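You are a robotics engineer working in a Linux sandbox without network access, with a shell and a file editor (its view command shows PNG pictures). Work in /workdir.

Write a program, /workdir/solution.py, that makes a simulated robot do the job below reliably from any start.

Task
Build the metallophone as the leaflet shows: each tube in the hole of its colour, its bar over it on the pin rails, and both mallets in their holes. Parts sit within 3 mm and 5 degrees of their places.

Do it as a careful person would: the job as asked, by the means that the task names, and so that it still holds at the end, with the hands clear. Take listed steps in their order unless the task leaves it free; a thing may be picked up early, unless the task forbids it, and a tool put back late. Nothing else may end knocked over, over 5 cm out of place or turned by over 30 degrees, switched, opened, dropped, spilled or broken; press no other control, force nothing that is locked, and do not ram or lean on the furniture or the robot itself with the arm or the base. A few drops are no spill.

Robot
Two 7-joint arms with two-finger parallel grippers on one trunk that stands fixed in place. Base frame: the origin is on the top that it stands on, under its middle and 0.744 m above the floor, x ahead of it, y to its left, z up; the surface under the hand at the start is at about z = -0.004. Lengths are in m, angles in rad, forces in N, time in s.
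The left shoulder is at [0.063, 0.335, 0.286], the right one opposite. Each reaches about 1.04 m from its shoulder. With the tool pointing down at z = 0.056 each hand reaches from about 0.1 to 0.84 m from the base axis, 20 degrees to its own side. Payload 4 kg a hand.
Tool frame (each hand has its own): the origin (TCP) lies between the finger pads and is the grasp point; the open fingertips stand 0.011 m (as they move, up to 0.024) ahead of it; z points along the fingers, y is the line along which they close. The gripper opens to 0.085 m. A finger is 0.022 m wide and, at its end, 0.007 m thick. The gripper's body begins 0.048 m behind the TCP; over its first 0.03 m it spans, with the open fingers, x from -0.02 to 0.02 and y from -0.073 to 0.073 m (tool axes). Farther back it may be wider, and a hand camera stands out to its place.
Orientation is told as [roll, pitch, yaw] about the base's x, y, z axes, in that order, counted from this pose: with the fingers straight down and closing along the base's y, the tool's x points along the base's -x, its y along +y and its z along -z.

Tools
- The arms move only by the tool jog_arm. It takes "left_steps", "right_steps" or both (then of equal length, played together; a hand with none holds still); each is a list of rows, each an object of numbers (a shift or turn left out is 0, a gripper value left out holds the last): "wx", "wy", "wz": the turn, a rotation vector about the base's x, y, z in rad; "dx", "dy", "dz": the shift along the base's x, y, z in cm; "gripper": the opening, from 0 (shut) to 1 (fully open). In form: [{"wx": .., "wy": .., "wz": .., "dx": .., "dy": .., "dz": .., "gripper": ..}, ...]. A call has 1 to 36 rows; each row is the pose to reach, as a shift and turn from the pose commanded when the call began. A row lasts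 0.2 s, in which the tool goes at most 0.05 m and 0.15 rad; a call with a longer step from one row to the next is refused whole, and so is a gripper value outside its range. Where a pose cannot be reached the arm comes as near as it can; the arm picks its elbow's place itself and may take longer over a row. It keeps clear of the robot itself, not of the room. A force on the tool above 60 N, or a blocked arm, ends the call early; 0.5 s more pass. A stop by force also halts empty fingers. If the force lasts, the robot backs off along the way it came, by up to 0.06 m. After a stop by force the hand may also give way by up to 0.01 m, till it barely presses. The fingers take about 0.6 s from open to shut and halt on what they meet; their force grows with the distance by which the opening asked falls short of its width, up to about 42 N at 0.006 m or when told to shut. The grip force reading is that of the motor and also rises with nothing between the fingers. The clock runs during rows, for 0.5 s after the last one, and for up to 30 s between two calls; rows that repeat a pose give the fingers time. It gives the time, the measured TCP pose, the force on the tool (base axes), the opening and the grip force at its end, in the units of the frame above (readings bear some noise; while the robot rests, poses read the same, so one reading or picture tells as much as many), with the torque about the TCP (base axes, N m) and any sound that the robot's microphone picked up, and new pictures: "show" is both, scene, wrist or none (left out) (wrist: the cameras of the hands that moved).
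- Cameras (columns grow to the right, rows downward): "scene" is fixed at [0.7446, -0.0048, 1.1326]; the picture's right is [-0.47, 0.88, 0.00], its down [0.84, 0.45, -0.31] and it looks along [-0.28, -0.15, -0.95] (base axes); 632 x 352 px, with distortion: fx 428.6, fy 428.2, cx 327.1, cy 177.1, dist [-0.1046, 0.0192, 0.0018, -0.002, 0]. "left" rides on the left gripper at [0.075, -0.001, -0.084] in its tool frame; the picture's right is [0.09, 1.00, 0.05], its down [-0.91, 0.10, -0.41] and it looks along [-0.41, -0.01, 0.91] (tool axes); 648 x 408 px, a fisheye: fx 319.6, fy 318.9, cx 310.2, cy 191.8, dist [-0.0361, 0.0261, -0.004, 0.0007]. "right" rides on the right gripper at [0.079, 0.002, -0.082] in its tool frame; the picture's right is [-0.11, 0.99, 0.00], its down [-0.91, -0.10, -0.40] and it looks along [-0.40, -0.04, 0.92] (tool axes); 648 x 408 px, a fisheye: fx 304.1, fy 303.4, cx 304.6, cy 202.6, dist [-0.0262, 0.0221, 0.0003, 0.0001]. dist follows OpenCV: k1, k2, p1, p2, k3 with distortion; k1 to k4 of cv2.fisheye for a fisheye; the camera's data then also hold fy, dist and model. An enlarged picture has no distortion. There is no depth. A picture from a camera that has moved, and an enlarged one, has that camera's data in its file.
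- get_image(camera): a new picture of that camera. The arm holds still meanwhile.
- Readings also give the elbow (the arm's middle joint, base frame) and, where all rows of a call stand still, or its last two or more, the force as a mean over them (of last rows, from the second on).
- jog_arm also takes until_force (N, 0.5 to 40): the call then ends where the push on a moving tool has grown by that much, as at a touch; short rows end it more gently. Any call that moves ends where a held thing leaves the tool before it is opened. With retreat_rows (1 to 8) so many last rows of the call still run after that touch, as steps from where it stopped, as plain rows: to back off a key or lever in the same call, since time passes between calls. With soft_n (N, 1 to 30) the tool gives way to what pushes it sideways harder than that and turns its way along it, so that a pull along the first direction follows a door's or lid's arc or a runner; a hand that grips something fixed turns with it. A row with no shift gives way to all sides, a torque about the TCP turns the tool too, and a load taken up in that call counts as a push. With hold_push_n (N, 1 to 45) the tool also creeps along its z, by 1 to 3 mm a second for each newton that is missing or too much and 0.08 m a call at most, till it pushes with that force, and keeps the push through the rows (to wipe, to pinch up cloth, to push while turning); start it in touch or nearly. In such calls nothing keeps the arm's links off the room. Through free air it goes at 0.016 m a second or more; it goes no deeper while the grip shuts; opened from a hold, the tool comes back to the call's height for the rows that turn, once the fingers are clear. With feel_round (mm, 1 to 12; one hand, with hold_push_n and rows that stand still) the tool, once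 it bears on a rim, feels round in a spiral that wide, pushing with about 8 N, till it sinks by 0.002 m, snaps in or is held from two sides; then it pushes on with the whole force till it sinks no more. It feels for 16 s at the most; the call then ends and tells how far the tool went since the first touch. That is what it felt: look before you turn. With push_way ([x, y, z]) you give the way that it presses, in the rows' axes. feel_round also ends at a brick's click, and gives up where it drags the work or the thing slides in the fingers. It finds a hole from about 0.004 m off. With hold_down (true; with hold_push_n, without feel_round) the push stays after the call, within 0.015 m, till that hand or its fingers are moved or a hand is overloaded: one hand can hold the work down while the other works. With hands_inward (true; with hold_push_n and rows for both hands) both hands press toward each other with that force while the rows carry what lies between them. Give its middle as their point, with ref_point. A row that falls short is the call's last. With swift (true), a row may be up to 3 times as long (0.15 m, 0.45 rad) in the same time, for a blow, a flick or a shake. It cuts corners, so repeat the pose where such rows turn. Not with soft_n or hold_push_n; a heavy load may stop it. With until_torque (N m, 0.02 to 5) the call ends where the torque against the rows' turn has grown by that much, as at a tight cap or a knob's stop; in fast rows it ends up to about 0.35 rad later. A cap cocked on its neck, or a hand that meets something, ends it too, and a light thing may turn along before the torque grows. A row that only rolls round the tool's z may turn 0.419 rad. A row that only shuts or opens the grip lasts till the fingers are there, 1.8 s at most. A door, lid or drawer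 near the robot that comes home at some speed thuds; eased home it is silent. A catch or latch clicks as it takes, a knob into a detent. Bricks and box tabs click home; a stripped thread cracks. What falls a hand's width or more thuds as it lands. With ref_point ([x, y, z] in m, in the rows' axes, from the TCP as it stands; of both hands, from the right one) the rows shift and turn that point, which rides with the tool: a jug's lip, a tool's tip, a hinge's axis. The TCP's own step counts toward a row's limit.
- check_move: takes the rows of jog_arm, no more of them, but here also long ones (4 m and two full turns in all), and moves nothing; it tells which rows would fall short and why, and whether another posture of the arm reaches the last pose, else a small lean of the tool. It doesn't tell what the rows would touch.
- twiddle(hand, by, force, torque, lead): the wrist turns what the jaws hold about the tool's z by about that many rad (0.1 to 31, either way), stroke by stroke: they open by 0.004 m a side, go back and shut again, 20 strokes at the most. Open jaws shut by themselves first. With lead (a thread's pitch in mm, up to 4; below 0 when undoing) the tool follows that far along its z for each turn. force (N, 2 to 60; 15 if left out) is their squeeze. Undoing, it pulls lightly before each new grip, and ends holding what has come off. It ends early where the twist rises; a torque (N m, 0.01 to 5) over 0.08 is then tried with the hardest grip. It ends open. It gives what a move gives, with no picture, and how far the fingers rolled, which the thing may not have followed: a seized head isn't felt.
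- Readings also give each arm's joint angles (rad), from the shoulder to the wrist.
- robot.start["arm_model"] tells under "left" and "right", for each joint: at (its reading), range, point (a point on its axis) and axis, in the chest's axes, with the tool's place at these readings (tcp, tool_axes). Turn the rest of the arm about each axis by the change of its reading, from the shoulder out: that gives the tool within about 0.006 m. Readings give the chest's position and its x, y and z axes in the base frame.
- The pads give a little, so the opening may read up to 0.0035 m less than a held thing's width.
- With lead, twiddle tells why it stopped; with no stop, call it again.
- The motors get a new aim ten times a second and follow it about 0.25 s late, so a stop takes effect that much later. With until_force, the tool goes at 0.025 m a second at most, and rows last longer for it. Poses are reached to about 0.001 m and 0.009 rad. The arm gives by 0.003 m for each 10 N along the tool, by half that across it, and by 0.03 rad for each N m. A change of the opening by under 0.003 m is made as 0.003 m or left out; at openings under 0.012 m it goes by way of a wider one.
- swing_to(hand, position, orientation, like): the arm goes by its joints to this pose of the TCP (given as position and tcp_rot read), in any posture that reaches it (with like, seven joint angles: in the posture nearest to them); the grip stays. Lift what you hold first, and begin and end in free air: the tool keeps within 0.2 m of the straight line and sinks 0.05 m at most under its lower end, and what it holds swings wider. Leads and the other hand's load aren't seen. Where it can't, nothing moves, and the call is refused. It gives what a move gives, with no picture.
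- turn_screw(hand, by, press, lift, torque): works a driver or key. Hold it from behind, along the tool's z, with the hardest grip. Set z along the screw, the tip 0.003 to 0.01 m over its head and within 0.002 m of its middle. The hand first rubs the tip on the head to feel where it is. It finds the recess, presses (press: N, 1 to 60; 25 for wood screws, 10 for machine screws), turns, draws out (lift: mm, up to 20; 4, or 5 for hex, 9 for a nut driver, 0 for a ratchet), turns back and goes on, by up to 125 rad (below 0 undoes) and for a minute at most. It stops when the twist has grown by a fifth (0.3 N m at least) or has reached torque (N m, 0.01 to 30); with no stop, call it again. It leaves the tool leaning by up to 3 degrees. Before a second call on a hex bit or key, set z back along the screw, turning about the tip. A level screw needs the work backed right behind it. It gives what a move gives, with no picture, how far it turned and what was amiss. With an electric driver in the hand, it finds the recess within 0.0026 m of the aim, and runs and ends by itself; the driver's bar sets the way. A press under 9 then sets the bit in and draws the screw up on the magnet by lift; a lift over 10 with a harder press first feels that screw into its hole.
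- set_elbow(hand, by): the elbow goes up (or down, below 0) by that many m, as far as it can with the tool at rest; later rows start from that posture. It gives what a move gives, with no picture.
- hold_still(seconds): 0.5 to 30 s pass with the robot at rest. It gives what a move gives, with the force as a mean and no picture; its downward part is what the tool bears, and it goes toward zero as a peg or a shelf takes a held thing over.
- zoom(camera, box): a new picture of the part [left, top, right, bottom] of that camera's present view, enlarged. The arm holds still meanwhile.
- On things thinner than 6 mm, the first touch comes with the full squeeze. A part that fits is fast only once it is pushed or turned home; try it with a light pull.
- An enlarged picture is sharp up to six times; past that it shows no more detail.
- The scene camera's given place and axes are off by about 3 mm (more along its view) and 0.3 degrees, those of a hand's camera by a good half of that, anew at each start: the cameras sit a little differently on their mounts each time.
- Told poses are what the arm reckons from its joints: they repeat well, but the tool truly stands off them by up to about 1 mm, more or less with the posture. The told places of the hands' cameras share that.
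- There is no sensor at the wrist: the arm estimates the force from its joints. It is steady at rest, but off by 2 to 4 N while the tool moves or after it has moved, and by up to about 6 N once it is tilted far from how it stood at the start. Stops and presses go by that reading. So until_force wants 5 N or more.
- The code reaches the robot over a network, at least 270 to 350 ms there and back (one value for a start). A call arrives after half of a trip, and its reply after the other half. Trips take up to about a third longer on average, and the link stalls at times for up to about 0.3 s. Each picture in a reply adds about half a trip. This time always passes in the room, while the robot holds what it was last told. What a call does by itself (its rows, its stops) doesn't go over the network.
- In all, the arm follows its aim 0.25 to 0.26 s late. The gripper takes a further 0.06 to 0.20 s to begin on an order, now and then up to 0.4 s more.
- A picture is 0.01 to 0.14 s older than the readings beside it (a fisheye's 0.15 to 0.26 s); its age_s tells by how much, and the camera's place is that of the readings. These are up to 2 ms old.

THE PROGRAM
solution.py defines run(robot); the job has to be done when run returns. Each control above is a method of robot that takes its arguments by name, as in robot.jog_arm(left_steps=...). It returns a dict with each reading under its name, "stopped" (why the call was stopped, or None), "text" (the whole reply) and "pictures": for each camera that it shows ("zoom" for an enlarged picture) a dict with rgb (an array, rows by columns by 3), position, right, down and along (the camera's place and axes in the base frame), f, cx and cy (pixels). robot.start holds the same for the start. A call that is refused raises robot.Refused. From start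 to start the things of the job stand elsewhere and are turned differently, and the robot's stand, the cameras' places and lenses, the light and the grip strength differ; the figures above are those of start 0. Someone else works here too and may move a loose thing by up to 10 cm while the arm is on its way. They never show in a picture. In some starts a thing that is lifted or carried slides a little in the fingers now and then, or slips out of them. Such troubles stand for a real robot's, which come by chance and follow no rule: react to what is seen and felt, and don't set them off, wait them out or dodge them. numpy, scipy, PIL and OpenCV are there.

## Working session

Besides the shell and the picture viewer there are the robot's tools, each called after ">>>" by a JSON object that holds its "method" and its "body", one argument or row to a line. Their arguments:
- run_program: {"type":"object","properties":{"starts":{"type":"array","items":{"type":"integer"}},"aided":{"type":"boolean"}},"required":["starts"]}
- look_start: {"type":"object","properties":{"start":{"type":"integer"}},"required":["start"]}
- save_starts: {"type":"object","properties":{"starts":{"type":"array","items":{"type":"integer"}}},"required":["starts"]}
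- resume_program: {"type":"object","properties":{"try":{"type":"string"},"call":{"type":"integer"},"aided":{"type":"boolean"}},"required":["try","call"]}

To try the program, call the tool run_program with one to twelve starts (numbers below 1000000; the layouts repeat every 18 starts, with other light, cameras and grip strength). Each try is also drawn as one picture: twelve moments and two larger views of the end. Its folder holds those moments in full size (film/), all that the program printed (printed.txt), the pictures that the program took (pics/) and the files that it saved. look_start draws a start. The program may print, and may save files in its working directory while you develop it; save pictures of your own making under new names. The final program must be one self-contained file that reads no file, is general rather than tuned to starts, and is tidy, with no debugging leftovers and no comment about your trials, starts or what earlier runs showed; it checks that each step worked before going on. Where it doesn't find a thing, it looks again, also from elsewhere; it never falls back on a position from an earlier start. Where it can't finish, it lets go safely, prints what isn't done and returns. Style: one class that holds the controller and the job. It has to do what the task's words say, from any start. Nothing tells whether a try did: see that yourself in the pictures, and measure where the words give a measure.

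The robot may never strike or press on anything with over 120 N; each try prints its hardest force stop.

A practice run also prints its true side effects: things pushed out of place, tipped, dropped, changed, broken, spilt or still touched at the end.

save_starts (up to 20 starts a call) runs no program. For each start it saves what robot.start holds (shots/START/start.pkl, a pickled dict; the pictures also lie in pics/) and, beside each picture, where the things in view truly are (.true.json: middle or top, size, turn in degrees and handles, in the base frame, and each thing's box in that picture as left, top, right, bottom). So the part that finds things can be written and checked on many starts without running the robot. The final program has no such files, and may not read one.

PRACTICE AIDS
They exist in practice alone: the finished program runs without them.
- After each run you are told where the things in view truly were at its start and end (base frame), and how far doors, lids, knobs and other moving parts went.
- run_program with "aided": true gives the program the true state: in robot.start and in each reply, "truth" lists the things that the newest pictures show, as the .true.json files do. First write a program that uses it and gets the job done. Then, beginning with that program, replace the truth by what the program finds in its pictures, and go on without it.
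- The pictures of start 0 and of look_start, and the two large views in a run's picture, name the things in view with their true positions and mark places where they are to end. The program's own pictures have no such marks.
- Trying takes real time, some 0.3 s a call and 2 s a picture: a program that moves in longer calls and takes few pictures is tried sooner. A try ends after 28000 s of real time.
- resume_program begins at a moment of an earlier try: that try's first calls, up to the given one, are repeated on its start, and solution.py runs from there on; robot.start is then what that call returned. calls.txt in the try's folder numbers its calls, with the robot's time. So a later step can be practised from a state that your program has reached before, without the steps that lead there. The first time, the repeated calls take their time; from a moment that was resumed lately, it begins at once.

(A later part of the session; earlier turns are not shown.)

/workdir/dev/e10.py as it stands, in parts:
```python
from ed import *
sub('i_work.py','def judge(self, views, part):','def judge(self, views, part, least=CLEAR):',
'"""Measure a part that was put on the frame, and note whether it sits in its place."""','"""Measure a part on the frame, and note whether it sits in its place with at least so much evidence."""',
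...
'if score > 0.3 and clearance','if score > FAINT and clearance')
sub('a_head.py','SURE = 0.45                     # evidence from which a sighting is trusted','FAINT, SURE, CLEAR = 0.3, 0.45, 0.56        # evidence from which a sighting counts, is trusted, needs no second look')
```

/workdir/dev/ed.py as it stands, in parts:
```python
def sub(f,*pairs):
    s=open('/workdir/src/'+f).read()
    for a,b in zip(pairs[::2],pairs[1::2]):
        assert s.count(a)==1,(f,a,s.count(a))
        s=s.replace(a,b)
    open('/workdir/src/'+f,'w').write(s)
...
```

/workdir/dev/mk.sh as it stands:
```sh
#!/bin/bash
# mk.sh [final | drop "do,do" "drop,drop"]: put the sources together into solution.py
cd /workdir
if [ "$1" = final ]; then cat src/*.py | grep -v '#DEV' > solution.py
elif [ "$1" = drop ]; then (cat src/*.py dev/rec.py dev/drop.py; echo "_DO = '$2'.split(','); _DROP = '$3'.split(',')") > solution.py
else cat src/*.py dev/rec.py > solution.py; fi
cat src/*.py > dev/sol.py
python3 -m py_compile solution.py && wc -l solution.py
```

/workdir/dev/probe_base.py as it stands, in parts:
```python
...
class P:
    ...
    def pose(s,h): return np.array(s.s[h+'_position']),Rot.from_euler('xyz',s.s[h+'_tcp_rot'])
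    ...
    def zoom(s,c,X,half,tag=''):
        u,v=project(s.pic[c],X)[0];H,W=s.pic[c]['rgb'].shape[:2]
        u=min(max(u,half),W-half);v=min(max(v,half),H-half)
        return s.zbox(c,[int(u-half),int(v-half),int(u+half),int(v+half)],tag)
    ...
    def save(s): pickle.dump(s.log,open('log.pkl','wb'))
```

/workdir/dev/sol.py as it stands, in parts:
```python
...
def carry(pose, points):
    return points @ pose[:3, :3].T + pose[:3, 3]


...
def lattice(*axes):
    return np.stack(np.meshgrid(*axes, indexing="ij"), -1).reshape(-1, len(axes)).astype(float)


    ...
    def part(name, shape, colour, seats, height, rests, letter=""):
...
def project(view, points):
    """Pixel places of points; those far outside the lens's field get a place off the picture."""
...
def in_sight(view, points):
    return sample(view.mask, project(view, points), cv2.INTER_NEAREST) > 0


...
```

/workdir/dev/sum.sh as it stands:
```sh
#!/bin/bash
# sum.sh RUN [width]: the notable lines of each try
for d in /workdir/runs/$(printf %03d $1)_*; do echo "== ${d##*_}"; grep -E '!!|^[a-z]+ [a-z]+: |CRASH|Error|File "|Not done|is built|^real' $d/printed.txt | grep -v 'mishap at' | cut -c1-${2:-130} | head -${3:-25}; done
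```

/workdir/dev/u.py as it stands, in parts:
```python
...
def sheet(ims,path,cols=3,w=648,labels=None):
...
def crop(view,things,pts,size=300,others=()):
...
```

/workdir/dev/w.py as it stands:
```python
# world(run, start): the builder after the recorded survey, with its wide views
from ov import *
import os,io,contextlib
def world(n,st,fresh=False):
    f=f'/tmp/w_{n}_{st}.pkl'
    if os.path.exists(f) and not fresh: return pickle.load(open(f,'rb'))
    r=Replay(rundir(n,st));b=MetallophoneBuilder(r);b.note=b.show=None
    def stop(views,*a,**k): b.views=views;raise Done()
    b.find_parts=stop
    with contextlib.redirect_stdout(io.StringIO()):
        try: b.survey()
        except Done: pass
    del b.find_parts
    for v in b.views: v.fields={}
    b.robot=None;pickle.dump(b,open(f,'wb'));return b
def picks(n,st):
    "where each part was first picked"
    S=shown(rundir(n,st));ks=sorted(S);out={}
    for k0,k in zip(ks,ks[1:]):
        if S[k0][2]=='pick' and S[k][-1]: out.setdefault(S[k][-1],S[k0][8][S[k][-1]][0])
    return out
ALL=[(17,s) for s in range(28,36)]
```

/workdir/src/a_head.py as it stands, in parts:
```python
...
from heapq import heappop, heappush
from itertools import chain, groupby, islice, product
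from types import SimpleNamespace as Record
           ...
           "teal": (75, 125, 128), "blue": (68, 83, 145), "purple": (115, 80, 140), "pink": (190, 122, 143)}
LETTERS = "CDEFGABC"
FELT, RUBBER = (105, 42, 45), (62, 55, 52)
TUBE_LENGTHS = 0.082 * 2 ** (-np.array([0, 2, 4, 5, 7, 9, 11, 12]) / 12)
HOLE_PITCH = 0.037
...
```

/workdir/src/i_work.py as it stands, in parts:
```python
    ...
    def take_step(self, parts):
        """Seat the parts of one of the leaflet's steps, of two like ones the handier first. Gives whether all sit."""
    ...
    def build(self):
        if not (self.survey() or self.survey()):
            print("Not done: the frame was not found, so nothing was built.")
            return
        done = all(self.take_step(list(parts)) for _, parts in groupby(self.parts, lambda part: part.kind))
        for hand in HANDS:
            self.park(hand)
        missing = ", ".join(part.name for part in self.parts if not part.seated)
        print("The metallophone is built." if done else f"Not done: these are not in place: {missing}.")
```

```bash
cd /workdir/dev; ./sum.sh 23; grep -h -E 'judge .*(mallet|rail)|leaned' ../runs/023_*/printed.txt | cut -c1-90 | head -50; python3 -c "
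from PIL import Image
print(Image.open('/workdir/runs/023_start72/film.png').size)"; ls ../runs/023_start72/film
```

```text
== start72
The metallophone is built.
real 1071 cpu 173 calls 590
== start73
The metallophone is built.
real 1062 cpu 172 calls 591
== start77
second rail: it has turned in the fingers
  !! stopped 502 stopped in row 5 (left hand): the force on the tool changed by as much as was asked; the commanded pose now lies 
The metallophone is built.
real 1097 cpu 195 calls 599
== start81
The metallophone is built.
real 1115 cpu 179 calls 614
   judge first rail off 0.6 0.83 z 1.2 tilt 0.001
   judge second rail off 0.7 0.85 z 1.9 tilt 0.003
   judge first rail off 0.3 0.84 z 0.5 tilt 0.010
   judge second rail off 0.3 0.85 z 0.9 tilt 0.003
   leaned 0.00 [-0.0, 0.0, 1.0] [0, 9, 0]
   judge second mallet off 0.8 0.82 z -0.1 tilt 0.001
   leaned 0.00 [0.0, 0.0, 0.0] [2, 76, 0]
   judge first mallet off 0.1 0.80 z 1.0 tilt 0.014
   judge first mallet off 0.5 0.81 z 0.5 tilt 0.011
   judge second mallet off 0.7 0.81 z 0.3 tilt 0.003
   judge first rail off 0.7 0.86 z 1.5 tilt 0.007
   judge second rail off 0.3 0.86 z 1.9 tilt 0.005
   judge first rail off 0.2 0.82 z 0.9 tilt 0.004
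   judge second rail off 0.2 0.84 z 0.7 tilt 0.003
   leaned 0.00 [-0.0, 0.0, 1.0] [-1, 8, 0]
   judge first mallet off 2.5 0.76 z -0.7 tilt 0.015
   leaned 0.00 [-0.0, 0.0, 0.5] [1, 3, 0]
   judge second mallet off 0.6 0.74 z -0.1 tilt 0.008
   judge first mallet off 0.7 0.86 z 0.2 tilt 0.002
   judge second mallet off 0.4 0.82 z 0.8 tilt 0.007
   judge first rail off 0.4 0.78 z 0.9 tilt 0.009
   judge second rail off 0.7 0.73 z -0.8 tilt 0.007
   judge first rail off 0.5 0.78 z 0.6 tilt 0.014
   judge second rail off 0.5 0.77 z 0.5 tilt 0.005
   leaned 0.00 [0.0, -0.0, 0.5] [0, 38, 0]
   judge first mallet off 0.6 0.80 z 1.6 tilt 0.009
   leaned 0.00 [0.0, 0.0, 0.5] [4, -2, 0]
   judge second mallet off 1.1 0.83 z 0.5 tilt 0.010
   judge first mallet off 0.8 0.77 z 1.6 tilt 0.001
   judge second mallet off 0.4 0.80 z 0.9 tilt 0.018
   judge second rail off 0.3 0.86 z 1.8 tilt 0.010
   judge first rail off 0.1 0.88 z 1.1 tilt 0.009
   judge first rail off 0.2 0.90 z -0.1 tilt 0.003
   judge second rail off 0.3 0.88 z -0.1 tilt 0.002
   leaned 0.00 [-0.0, 0.0, 0.5] [1, 38, 0]
   judge first mallet off 0.2 0.80 z -0.5 tilt 0.003
   leaned 0.00 [0.0, 0.0, 0.5] [0, 35, 0]
   judge second mallet off 2.2 0.83 z -0.5 tilt 0.027
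   judge first mallet off 0.5 0.83 z 0.7 tilt 0.002
   judge second mallet off 0.5 0.85 z 0.9 tilt 0.011
(1280, 1000)
00_0s.png
01_42s.png
02_77s.png
03_112s.png
04_192s.png
05_269s.png
06_332s.png
07_456s.png
08_637s.png
09_788s.png
10_920s.png
11_1032s.png
```

```bash
cd /workdir/dev; cat > ends.py <<'E'
# ends.py RUN: last picture of the final inspection (mallets) of each try, and the film's last moment
import sys,glob
from PIL import Image,ImageDraw
ds=sorted(glob.glob('/workdir/runs/%03d_*'%int(sys.argv[1])))
cols=int(sys.argv[2]) if len(sys.argv)>2 else 2
W,H=640,400
S=Image.new('RGB',(W*cols,H*-(-len(ds)//cols)))
for i,d in enumerate(ds):
    im=Image.open(d+'/film.png').convert('RGB');w,h=im.size
    im=im.crop((int(sys.argv[3])*640 if len(sys.argv)>3 else 0,h-H,(int(sys.argv[3])*640 if len(sys.argv)>3 else 0)+640,h));ImageDraw.Draw(im).text((500,4),d[-10:],fill='yellow');S.paste(im,(i%cols*W,i//cols*H))
S.save('/workdir/v/s.png')
E
python3 ends.py 23; grep -B12 -A8 'stopped 502' ../runs/023_start77/printed.txt | cut -c1-150
```

```text
   frame 0.68 [0.7, 0.4, 0.9] [3, 1, -1]
   judge red bar off 1.0 0.76 z -0.2 tilt 0.010
   judge orange bar off 1.1 0.85 z 0.1 tilt 0.002
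   judge yellow bar off 1.2 0.89 z 0.7 tilt 0.004
   judge green bar off 1.0 0.90 z 0.7 tilt 0.003
   judge teal bar off 1.0 0.88 z 0.9 tilt 0.002
   judge blue bar off 1.1 0.88 z 1.1 tilt 0.004
   judge purple bar off 0.7 0.83 z 1.0 tilt 0.006
   judge pink bar off 0.7 0.84 z 0.8 tilt 0.014
first mallet left 885.0 495 (0, 0.024, -1.0)
   pick 0.86 [-1.1, 0.3, -0.1] [15, 13, 7]
   closed -0.69 [0.4, -0.2, 0.3] [0, 0, 0]
  !! stopped 502 stopped in row 5 (left hand): the force on the tool changed by as much as was asked; the commanded pose now lies on the row's line, a
   lean left 39 1.84 0.29 [38, 38, 41, 40]
   leaned 0.00 [0.0, -0.0, 0.5] [0, 38, 0]
   held 0.71 [-0.0, 0.0, -0.7] [0, 0, 0]
   frame 0.74 [0.0, -0.2, -0.4] [-1, -1, 0]
   miss [[0.3, -1.2, 0.1]]
   miss [[-0.4, 1.0, 0.2]]
   miss [[0.6, 0.5, 0.1]]
   miss [[0.2, -1.2, 0.1]]
```

View /workdir/runs/023_start72/film.png

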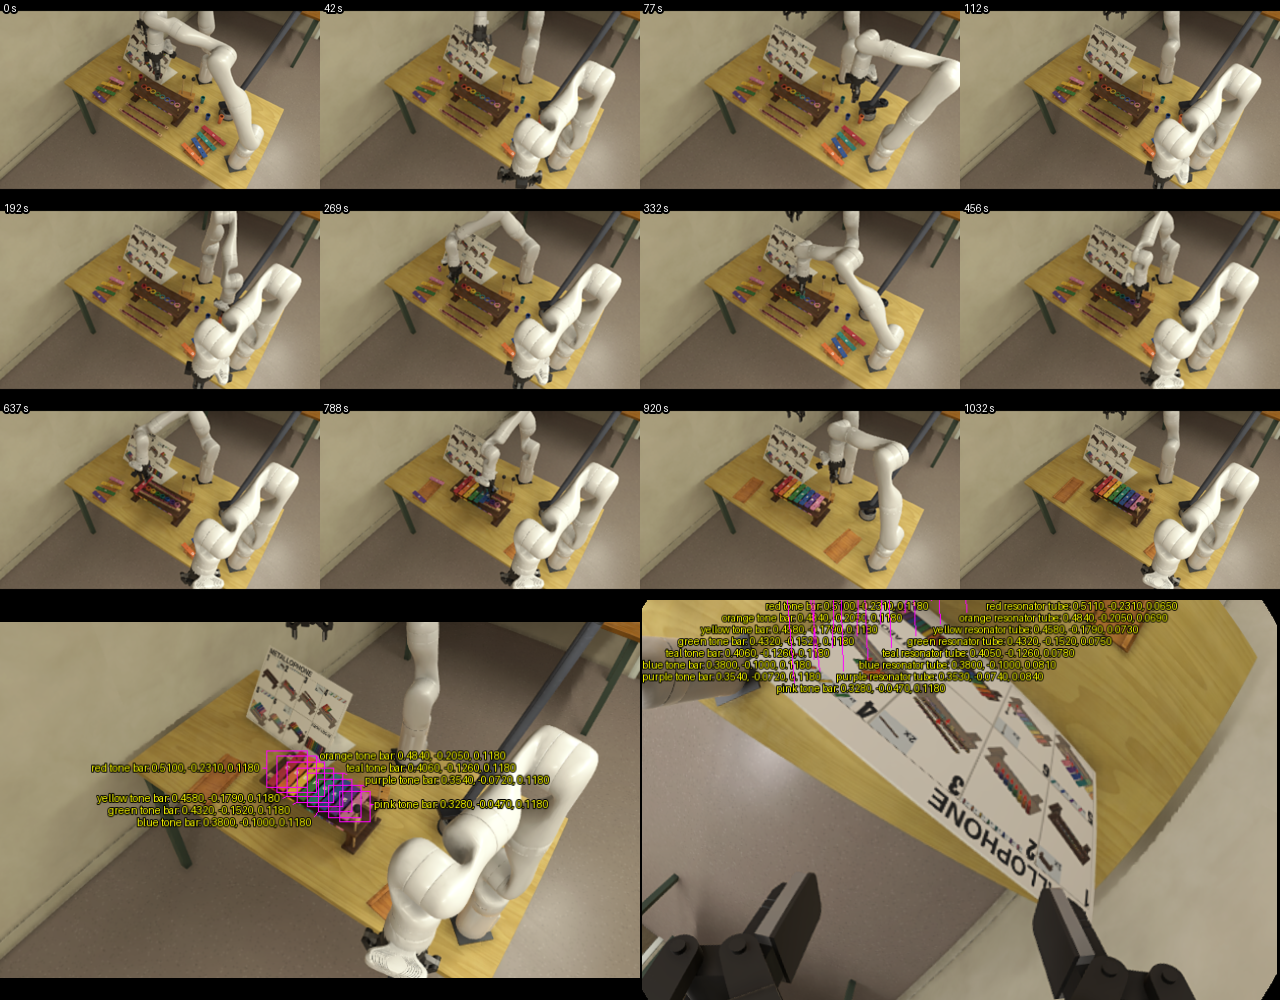

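```bash
cd /workdir/dev; cat ov.py; cat t43.py; cat rec.py; ls ../runs/023_start72/pics | tail -4; ls ../runs/023_start72 | head -20
```

```text
import sys
from u import *
from sol import *
def shown(run):
    r=Replay(run);out={}
    for k,label,cam,pose,mask,size,fp,things,held in pickle.load(open(run+'/shown.pkl','rb')): out[k]=(r,k,label,cam,pose,mask,size,fp,things,held)
    return out
def load(e):
    r,k,label,cam,pose,mask,size,fp,things,held=e
    v=make_view(list(r.reply(k)['pictures'].values())[0],cam);v.pose=pose;v.mask=np.unpackbits(mask)[:v.mask.size].reshape(v.mask.shape)
    b=MetallophoneBuilder(Record(start=r.start));b.size=size;b.frame=Record(shape=frame_shape(size),pose=fp);b.parts=make_parts(size);b.table=fp[2,3]-FRAME_HEIGHT*size
    for e in r.log[:k]:
        if isinstance(e[2],dict): b.readings.update(e[2])
    for p in b.parts: p.pose,p.seated=things[p.name]
    v.balance=np.array([1.2,1.25,1.4],np.float32);b.P={p.name:p for p in b.parts}
    return b,v,f'{k} {label} {held or ""}'
if __name__=='__main__':
    S=shown(rundir(int(sys.argv[1]),int(sys.argv[2])))
    if len(sys.argv)==3: print([(k,e[2][0]) for k,e in S.items()]);exit()
    ims=[];labs=[]
    for k in map(int,sys.argv[3].split(',')):
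        b,v,l=load(S[min(j for j in S if j>=k)]);im=draw(v,[])
        for t in [b.frame]+b.parts:
            if t.pose is not None:
                o=draw(v,[(t.shape,t.pose)],others=b.bodies(t));m=(o==(0,255,255)).all(2);im[m]=o[m]
        ims.append(im);labs.append(l)
    sheet(ims,'../v/s.png',int(sys.argv[4]) if len(sys.argv)>4 else 2,int(sys.argv[5]) if len(sys.argv)>5 else 648,labs)
from w import *
import time
from multiprocessing import Pool
def found(a):
    b=world(*a);T=picks(*a);b.parts=make_parts(b.size);t=time.time()
    with contextlib.redirect_stdout(io.StringIO()): b.find_parts(b.views)
    b.furnish()
    corners = np.vstack([carry(pose, solids[0].points) for solids, pose in b.bodies(b.leaflet)]) * [1, 1, 0]
    b.work_area = [solid(np.vstack([corners - UP, corners + UP]))], np.eye(4)
    b.views=None;pickle.dump(b,open('/tmp/f_%d_%d.pkl'%a,'wb'))
    S=b.scores;r,c=linear_sum_assignment(-S);free=[j for j in range(S.shape[1]) if j not in c]
    m=[(S[i,j]-S[i,free].max(initial=0),b.parts[i].name,S[i,j]) for i,j in zip(r,c)]
    bad=[p.name for p in b.parts if p.pose is None or(p.name in T and p.kind in('tube','bar') and norm(T[p.name][:3,3]-p.pose[:3,3])>.004)]
    print(a,round(time.time()-t),'bad',bad,'margin %.2f %s %.2f'%min(m),'lowest %.2f'%min(x[2] for x in m),flush=True)
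    return b
def plan(a):
    b=pickle.load(open('/tmp/f_%d_%d.pkl'%a,'rb'));out=[];t=time.time()
    for p in b.parts:
        c,g=next(b.plans(p),(None,None))
        if g is None: out.append(p.name+' NONE');p.pose=b.free_seats(p)[0]
        else:
            G=inv(p.pose)@g.tool;roll=np.arcsin(G[2,1]);pit=np.arcsin(G[2,0]);G=grip_on(p,g.tool);h=g.hand
            park=b.parking_pose(h);tw=b.posture(h,g.tool).twist
            if not b.route(h,park,b.posture(h,park).twist,nudge(g.tool,UP*HOVER),g.opening): out.append(p.name+' NOROUTE1')
            if not b.route(h,nudge(g.tool,UP*(.05 if p.kind=='mallet' else .025)),tw,nudge(g.release.tool,UP*(p.shape.entry+.015)),g.width,p,G): out.append(p.name+' NOROUTE2')
            p.pose=g.release.tool@inv(G)
            if c>1.2: out.append(f'{p.name} {c:.2f} {g.hand[0]} p{pit:.1f} r{roll:.2f} d{g.release.drop*1000:.0f}'+(' FLIP' if p.kind=='bar' and p.pose[:3,0]@b.frame.pose[:3,1]<0 else ''))
        p.seated=True
    print(a,round(time.time()-t),'; '.join(out),flush=True)
def one(a):
    if len(sys.argv)<2: found(a)
    plan(a)
if __name__=='__main__': Pool(2).map(one,ALL,1)

# ---- development recorder
import pickle as _pickle, time as _time, traceback as _tb
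np.set_printoptions(precision=4, suppress=True, linewidth=200)
_run = run
class _Rec:
    def __init__(s, robot):
        s.shown = []; s._r = robot; s.start = robot.start; s.Refused = robot.Refused; s.log = [('start', {}, s._strip(robot.start), 0)]
    def _strip(s, r):
        r = dict(r); r['pictures'] = {c: {k: v for k, v in p.items() if k != 'rgb'} for c, p in r.get('pictures', {}).items()}
        return r
    def __getattr__(s, name):
        def call(**kw):
            t = _time.time()
            try: r = getattr(s._r, name)(**kw)
            except s.Refused as e:
                s.log.append((name, kw, str(e), 0)); print('  !! refused', len(s.log)-1, name, e); raise
            s.log.append((name, kw, s._strip(r), _time.time() - t))
            if r['stopped']: print('  !! stopped', len(s.log)-1, r['stopped'][:150])
            for line in r['text'].split('\n'):
                if name != 'check_move' and ('reach' in line or 'sound' in line or 'heard' in line): print('  !!', len(s.log)-1, line[:200])
            return r
        return call
def run(robot):
    rec = _Rec(robot); t = _time.time(); c = _time.process_time()
    try: _run(rec)
    except Exception: print('CRASH', _tb.format_exc())
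    finally:
        _pickle.dump(rec.log, open('log.pkl', 'wb')); _pickle.dump(rec.shown, open('shown.pkl', 'wb'))
        print('real %.0f cpu %.0f calls %d' % (_time.time() - t, _time.process_time() - c, len(rec.log)))
        print(' ' * 2500)
def _note(self, what, score, change):
    print('   %s %.2f %s %s' % (what, score, (change[0] * 1000).round(1).tolist(), (change[1] * 1000).round().astype(int).tolist()))
def _show(self, view, label):
    things = {p.name: (p.pose, p.seated) for p in self.parts}
    self.robot.shown.append((view.call, label, view.camera, view.pose, np.packbits(view.mask), self.size, self.frame.pose, things, self.held.part.name if self.held else None))
MetallophoneBuilder.note, MetallophoneBuilder.show = _note, _show
def _keep(self, label, views):
    state = {k: v for k, v in vars(self).items() if k not in ('robot', 'cameras', 'readings')}
    cams = {n: (c.error, c.balance) for n, c in self.cameras.items()}
    vs = [(v.call, v.camera, v.pose, np.packbits(v.mask), v.balance) for v in views]
    _pickle.dump((label, state, cams, vs), open('keep_%04d_%s.pkl' % (len(self.robot.log), label.split()[0]), 'wb'))
MetallophoneBuilder.keep = _keep
635_zoom.json
635_zoom.png
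640_zoom.json
640_zoom.png
calls.txt
film
film.png
log.pkl
pics
printed.txt
shown.pkl
solution.py
```

```bash
cd /workdir/dev; cat w.py | head -40; cat > ends.py <<'E'
# ends.py RUN [cols w]: the last close-up of each try
import sys,glob
from PIL import Image,ImageDraw
ds=sorted(glob.glob('/workdir/runs/%03d_*'%int(sys.argv[1])))
cols=int(sys.argv[2]) if len(sys.argv)>2 else 4;W=int(sys.argv[3]) if len(sys.argv)>3 else 330
S=Image.new('RGB',(W*cols,W*-(-len(ds)//cols)))
for i,d in enumerate(ds):
    f=sorted(glob.glob(d+'/pics/*zoom.png'),key=lambda f:int(f.split('/')[-1].split('_')[0]))[-int(sys.argv[4]) if len(sys.argv)>4 else -2]
    im=Image.open(f).convert('RGB');im.thumbnail((W,W));im=im.point(lambda v:255*(v/255)**.65);ImageDraw.Draw(im).text((4,4),d.split('_')[-1],fill='cyan');S.paste(im,(i%cols*W,i//cols*W))
S.save('/workdir/v/e.png')
E
python3 ends.py 23
cat > t59.py <<'E'
from w import *
from multiprocessing import Pool
def one(a):
    b=world(*a);L=b.leaflet;P=L.shape.drawn[0].points[4:];P=carry(L.pose,P)
    o,u,v=P[1],P[0]-P[1],P[2]-P[1];W,H=440,312
    g=lattice(np.linspace(0,1,H),np.linspace(0,1,W));pts=o+g[:,1:]*u+g[:,:1]*v
    def q(view):
        px=project(view,P)
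        return cv2.contourArea(px.astype(np.float32))*in_sight(view,pts[::97]).mean()**6*(np.cross(v,u)@(view.pose[:3,3]-o)>0) if px.min()>-500 else 0
    view=max(b.views,key=q);px=project(view,pts).astype(np.float32).reshape(H,W,2)
    im=[x for x in vars(view).values() if isinstance(x,np.ndarray) and x.ndim==3][0]
    return cv2.remap(im,px[...,0],px[...,1],cv2.INTER_CUBIC).clip(0,255).astype(np.uint8)
if __name__=='__main__': sheet(Pool(2).map(one,[(23,72),(23,73),(23,77),(23,81),(17,28),(17,30),(17,32),(17,34),(17,35)],1),'../v/s.png',3,440)
E
timeout 550 python3 t59.py 2>&1 | tail -3
```

```text
# world(run, start): the builder after the recorded survey, with its wide views
from ov import *
import os,io,contextlib
def world(n,st,fresh=False):
    f=f'/tmp/w_{n}_{st}.pkl'
    if os.path.exists(f) and not fresh: return pickle.load(open(f,'rb'))
    r=Replay(rundir(n,st));b=MetallophoneBuilder(r);b.note=b.show=None
    def stop(views,*a,**k): b.views=views;raise Done()
    b.find_parts=stop
    with contextlib.redirect_stdout(io.StringIO()):
        try: b.survey()
        except Done: pass
    del b.find_parts
    for v in b.views: v.fields={}
    b.robot=None;pickle.dump(b,open(f,'wb'));return b
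def picks(n,st):
    "where each part was first picked"
    S=shown(rundir(n,st));ks=sorted(S);out={}
    for k0,k in zip(ks,ks[1:]):
        if S[k0][2]=='pick' and S[k][-1]: out.setdefault(S[k][-1],S[k0][8][S[k][-1]][0])
    return out
ALL=[(17,s) for s in range(28,36)]
```

View /workdir/v/e.png

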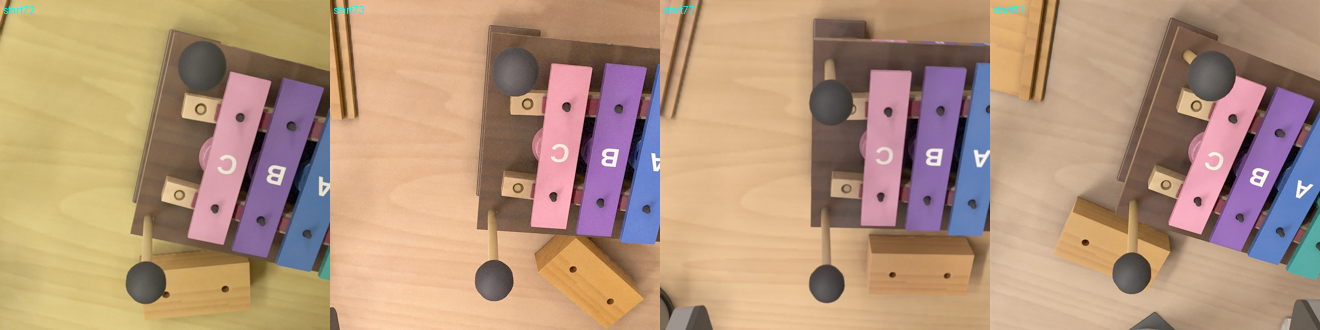

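View /workdir/v/s.png

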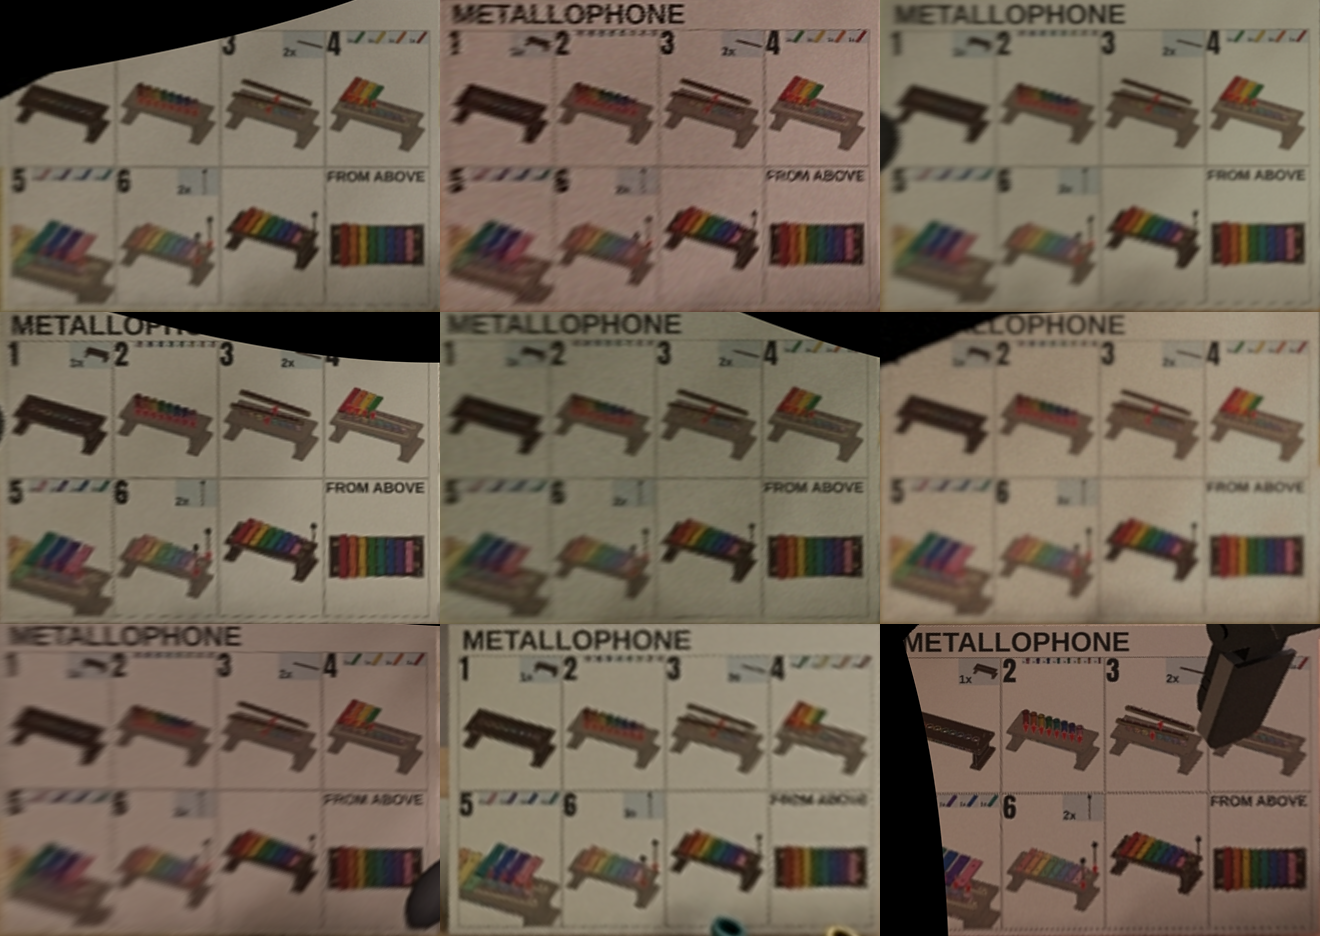

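```bash
cd /workdir/dev; python3 - <<'E'
from ed import *
sub('i_work.py',"""        done = all(self.take_step(list(parts)) for _, parts in groupby(self.parts, lambda part: part.kind))
""","""        queue = iter(self.parts)
        done = all(self.take_step(list(islice(queue, count))) for count in PARTS_A_STEP)
""")
sub('a_head.py',"chain, groupby, islice","chain, islice",'LETTERS = "CDEFGABC"\n','LETTERS = "CDEFGABC"\nPARTS_A_STEP = (8, 2, 4, 4, 2)  # of the leaflet: tubes, rails, low bars, high bars, mallets\n')
E
cat drop.py; grep -n groupby ../src/*.py *.py | head
```

```text
# ---- practice: let parts fall on purpose
_rng = np.random.default_rng(); _dropped = set(); _travel = MetallophoneBuilder.travel; _step = MetallophoneBuilder.take_step
def _dropping(self, hand, goal, opening=None, onward=()):
    part = self.held and self.held.hand == hand and self.held.part
    if part and part.name not in _dropped and any(w in part.name for w in _DROP):
        _dropped.add(part.name)
        path = self.route(hand, self.aim[hand], self.twist(hand), goal, self.opening(hand), part, self.held.grip)
        if path:
            n = min(6 + int(_rng.random() * 6), len(path))
            self.move(hand, thinned(path[:n], ROW_SHIFT, ROW_TURN))
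            print('  !! DROP', part.name, n, len(path), self.tool(hand)[:3, 3])
            self.set_fingers(hand, self.opening(hand) + 0.008); self.set_fingers(hand, 0)
            return False
    return _travel(self, hand, goal, opening, onward)
MetallophoneBuilder.travel = _dropping
MetallophoneBuilder.take_step = lambda self, parts: (_step(self, [p for p in parts if any(w in p.name for w in _DO)]) if any(w in p.name for w in _DO for p in parts) else 0) or True
e1.py:304:        done = all(self.take_step(list(parts)) for _, parts in groupby(self.parts, lambda part: part.kind))
e4.py:165:sub('a_head.py','import groupby','import chain, groupby')
sol.py:9:from itertools import chain, groupby, islice, product
sol.py:1842:        done = all(self.take_step(list(parts)) for _, parts in groupby(self.parts, lambda part: part.kind))
```

```bash
cd /workdir/dev; cp -r ../src ../src_023; ./mk.sh drop "rail,mallet" "rail,mallet"
```

```text
1914 solution.py
```

>>> {"method": "run_program", "body": {
  "starts": [84,86,87,89]
}}

```text
start 84: the program ran to its end; ended at 1998 s after 920 calls; force stops 0; side effects: none; picture: runs/024_start84/film.png
truly, at the start (base frame, m): red resonator tube middle [0.096, 0.008, 0.034], turned 151.0 degrees; red tone bar middle [0.211, 0.053, 0.009], turned -126.0 degrees; orange resonator tube middle [0.174, -0.117, 0.03], turned 124.0 degrees; orange tone bar middle [0.719, -0.329, 0.009], turned 60.0 degrees; yellow resonator tube middle [0.113, -0.123, 0.026], turned 162.0 degrees; yellow tone bar middle [0.294, 0.199, 0.009], turned -131.0 degrees; green resonator tube middle [0.224, -0.173, 0.024], turned 142.0 degrees; green tone bar middle [0.747, -0.283, 0.009], turned 67.0 degrees; teal resonator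 tube middle [0.467, -0.367, 0.021], turned 128.0 degrees; teal tone bar middle [0.776, -0.239, 0.009], turned 63.0 degrees; blue resonator tube middle [0.496, -0.436, 0.018], turned 150.0 degrees; blue tone bar middle [0.686, -0.385, 0.009], turned -112.0 degrees; purple resonator tube middle [0.593, -0.371, 0.015], turned 89.0 degrees; purple tone bar middle [0.238, 0.102, 0.009], turned 52.0 degrees; pink resonator tube middle [0.58, -0.476, 0.014], turned 107.0 degrees; pink tone bar middle [0.265, 0.154, 0.009], turned 50.0 degrees
truly, at the end (base frame, m): red resonator tube middle [0.096, 0.008, 0.034], turned 151.0 degrees; red tone bar middle [0.211, 0.053, 0.009], turned -126.0 degrees; orange resonator tube middle [0.174, -0.117, 0.03], turned 124.0 degrees; orange tone bar middle [0.719, -0.329, 0.009], turned 60.0 degrees; yellow resonator tube middle [0.113, -0.123, 0.026], turned 162.0 degrees; yellow tone bar middle [0.294, 0.199, 0.009], turned -131.0 degrees; green resonator tube middle [0.224, -0.173, 0.024], turned 142.0 degrees; green tone bar middle [0.747, -0.283, 0.009], turned 67.0 degrees; teal resonator tube middle [0.467, -0.367, 0.021], turned 128.0 degrees; teal tone bar middle [0.776, -0.239, 0.009], turned 63.0 degrees; blue resonator tube middle [0.496, -0.436, 0.018], turned 150.0 degrees; blue tone bar middle [0.686, -0.385, 0.009], turned -112.0 degrees; purple resonator tube middle [0.593, -0.371, 0.015], turned 89.0 degrees; purple tone bar middle [0.238, 0.102, 0.009], turned 52.0 degrees; pink resonator tube middle [0.58, -0.476, 0.014], turned 107.0 degrees; pink tone bar middle [0.265, 0.154, 0.009], turned 50.0 degrees

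start 86: the program ran to its end; ended at 1749 s after 870 calls; force stops 0; side effects: none; picture: runs/024_start86/film.png
truly, at the start (base frame, m): red resonator tube middle [0.592, -0.381, 0.035], turned 130.0 degrees; red tone bar middle [0.728, -0.227, 0.009], turned 40.0 degrees; orange resonator tube middle [0.151, -0.057, 0.03], turned 134.0 degrees; orange tone bar middle [0.76, -0.189, 0.009], turned 36.0 degrees; yellow resonator tube middle [0.551, -0.36, 0.026], turned 116.0 degrees; yellow tone bar middle [0.256, 0.258, 0.009], turned 48.0 degrees; green resonator tube middle [0.185, -0.126, 0.024], turned 145.0 degrees; green tone bar middle [0.155, 0.135, 0.009], turned 55.0 degrees; teal resonator tube middle [0.093, 0.053, 0.021], turned 126.0 degrees; teal tone bar middle [0.805, -0.152, 0.009], turned -142.0 degrees; blue resonator tube middle [0.806, -0.358, 0.018], turned 96.0 degrees; blue tone bar middle [0.194, 0.181, 0.009], turned 52.0 degrees; purple resonator tube middle [0.682, -0.387, 0.015], turned 170.0 degrees; purple tone bar middle [0.226, 0.223, 0.009], turned 53.0 degrees; pink resonator tube middle [0.021, 0.081, 0.014], turned 123.0 degrees; pink tone bar middle [0.686, -0.269, 0.009], turned 31.0 degrees
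truly, at the end (base frame, m): red resonator tube middle [0.592, -0.381, 0.035], turned 130.0 degrees; red tone bar middle [0.728, -0.227, 0.009], turned 40.0 degrees; orange resonator tube middle [0.151, -0.057, 0.03], turned 134.0 degrees; orange tone bar middle [0.76, -0.189, 0.009], turned 36.0 degrees; yellow resonator tube middle [0.551, -0.36, 0.026], turned 116.0 degrees; yellow tone bar middle [0.256, 0.258, 0.009], turned 48.0 degrees; green resonator tube middle [0.185, -0.126, 0.024], turned 145.0 degrees; green tone bar middle [0.155, 0.135, 0.009], turned 55.0 degrees; teal resonator tube middle [0.093, 0.053, 0.021], turned 126.0 degrees; teal tone bar middle [0.805, -0.152, 0.009], turned -142.0 degrees; blue resonator tube middle [0.806, -0.358, 0.018], turned 96.0 degrees; blue tone bar middle [0.194, 0.181, 0.009], turned 52.0 degrees; purple resonator tube middle [0.682, -0.387, 0.015], turned 170.0 degrees; purple tone bar middle [0.226, 0.223, 0.009], turned 53.0 degrees; pink resonator tube middle [0.021, 0.081, 0.014], turned 123.0 degrees; pink tone bar middle [0.686, -0.269, 0.009], turned 31.0 degrees

start 87: the program ran to its end; ended at 2309 s after 1084 calls; force stops 0; side effects: none; picture: runs/024_start87/film.png
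truly, at the start (base frame, m): red resonator tube middle [0.098, -0.131, 0.04], turned 140.0 degrees; red tone bar middle [0.753, -0.245, 0.014], turned 57.0 degrees; orange resonator tube middle [0.545, -0.356, 0.036], turned 108.0 degrees; orange tone bar middle [0.817, -0.163, 0.014], turned -121.0 degrees; yellow resonator tube middle [0.715, -0.354, 0.032], turned 132.0 degrees; yellow tone bar middle [0.17, 0.087, 0.014], turned 51.0 degrees; green resonator tube middle [0.143, 0.013, 0.03], turned 118.0 degrees; green tone bar middle [0.284, 0.207, 0.014], turned -136.0 degrees; teal resonator tube middle [0.206, -0.016, 0.027], turned 149.0 degrees; teal tone bar middle [0.792, -0.202, 0.014], turned 57.0 degrees; blue resonator tube middle [0.626, -0.385, 0.024], turned 163.0 degrees; blue tone bar middle [0.206, 0.129, 0.014], turned 43.0 degrees; purple resonator tube middle [0.221, -0.162, 0.02], turned 152.0 degrees; purple tone bar middle [0.249, 0.168, 0.014], turned -138.0 degrees; pink resonator tube middle [0.69, -0.493, 0.019], turned 116.0 degrees; pink tone bar middle [0.716, -0.289, 0.014], turned 68.0 degrees
truly, at the end (base frame, m): red resonator tube middle [0.098, -0.131, 0.04], turned 140.0 degrees; red tone bar middle [0.753, -0.245, 0.014], turned 57.0 degrees; orange resonator tube middle [0.545, -0.356, 0.036], turned 108.0 degrees; orange tone bar middle [0.817, -0.163, 0.014], turned -121.0 degrees; yellow resonator tube middle [0.715, -0.354, 0.032], turned 132.0 degrees; yellow tone bar middle [0.17, 0.087, 0.014], turned 51.0 degrees; green resonator tube middle [0.143, 0.013, 0.03], turned 118.0 degrees; green tone bar middle [0.284, 0.207, 0.014], turned -136.0 degrees; teal resonator tube middle [0.206, -0.016, 0.027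], turned 149.0 degrees; teal tone bar middle [0.792, -0.202, 0.014], turned 57.0 degrees; blue resonator tube middle [0.626, -0.385, 0.024], turned 163.0 degrees; blue tone bar middle [0.206, 0.129, 0.014], turned 43.0 degrees; purple resonator tube middle [0.222, -0.165, 0.02], turned 151.0 degrees; purple tone bar middle [0.249, 0.168, 0.014], turned -138.0 degrees; pink resonator tube middle [0.69, -0.493, 0.019], turned 116.0 degrees; pink tone bar middle [0.716, -0.289, 0.014], turned 68.0 degrees

start 89: the program ran to its end; ended at 2440 s after 1105 calls; force stops 0; side effects: wg mallet0 was dropped, not set down; picture: runs/024_start89/film.png
truly, at the start (base frame, m): red resonator tube middle [0.796, -0.375, 0.033], turned 147.0 degrees; red tone bar middle [0.315, 0.228, 0.011], turned 65.0 degrees; orange resonator tube middle [0.7, -0.36, 0.029], turned 167.0 degrees; orange tone bar middle [0.772, -0.229, 0.011], turned 39.0 degrees; yellow resonator tube middle [0.191, 0.038, 0.025], turned 128.0 degrees; yellow tone bar middle [0.251, 0.078, 0.011], turned 56.0 degrees; green resonator tube middle [0.361, 0.05, 0.023], turned 150.0 degrees; green tone bar middle [0.269, 0.123, 0.011], turned -120.0 degrees; teal resonator tube middle [0.2, -0.099, 0.021], turned 138.0 degrees; teal tone bar middle [0.815, -0.202, 0.011], turned -135.0 degrees; blue resonator tube middle [0.66, -0.293, 0.018], turned 136.0 degrees; blue tone bar middle [0.861, -0.171, 0.011], turned -142.0 degrees; purple resonator tube middle [0.76, -0.423, 0.015], turned 161.0 degrees; purple tone bar middle [0.292, 0.177, 0.011], turned 61.0 degrees; pink resonator tube middle [0.13, -0.033, 0.014], turned 142.0 degrees; pink tone bar middle [0.722, -0.268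, 0.011], turned -136.0 degrees
truly, at the end (base frame, m): red resonator tube middle [0.796, -0.375, 0.033], turned 147.0 degrees; red tone bar middle [0.315, 0.228, 0.011], turned 65.0 degrees; orange resonator tube middle [0.7, -0.36, 0.029], turned 167.0 degrees; orange tone bar middle [0.772, -0.229, 0.011], turned 39.0 degrees; yellow resonator tube middle [0.191, 0.038, 0.025], turned 128.0 degrees; yellow tone bar middle [0.251, 0.078, 0.011], turned 56.0 degrees; green resonator tube middle [0.361, 0.05, 0.023], turned 150.0 degrees; green tone bar middle [0.269, 0.123, 0.011], turned -120.0 degrees; teal resonator tube middle [0.171, -0.071, 0.008], turned -113.0 degrees; teal tone bar middle [0.815, -0.202, 0.011], turned -135.0 degrees; blue resonator tube middle [0.66, -0.293, 0.018], turned 136.0 degrees; blue tone bar middle [0.861, -0.171, 0.011], turned -142.0 degrees; purple resonator tube middle [0.76, -0.423, 0.015], turned 161.0 degrees; purple tone bar middle [0.292, 0.177, 0.011], turned 61.0 degrees; pink resonator tube middle [0.13, -0.033, 0.014], turned 142.0 degrees; pink tone bar middle [0.722, -0.268, 0.011], turned -136.0 degrees
```

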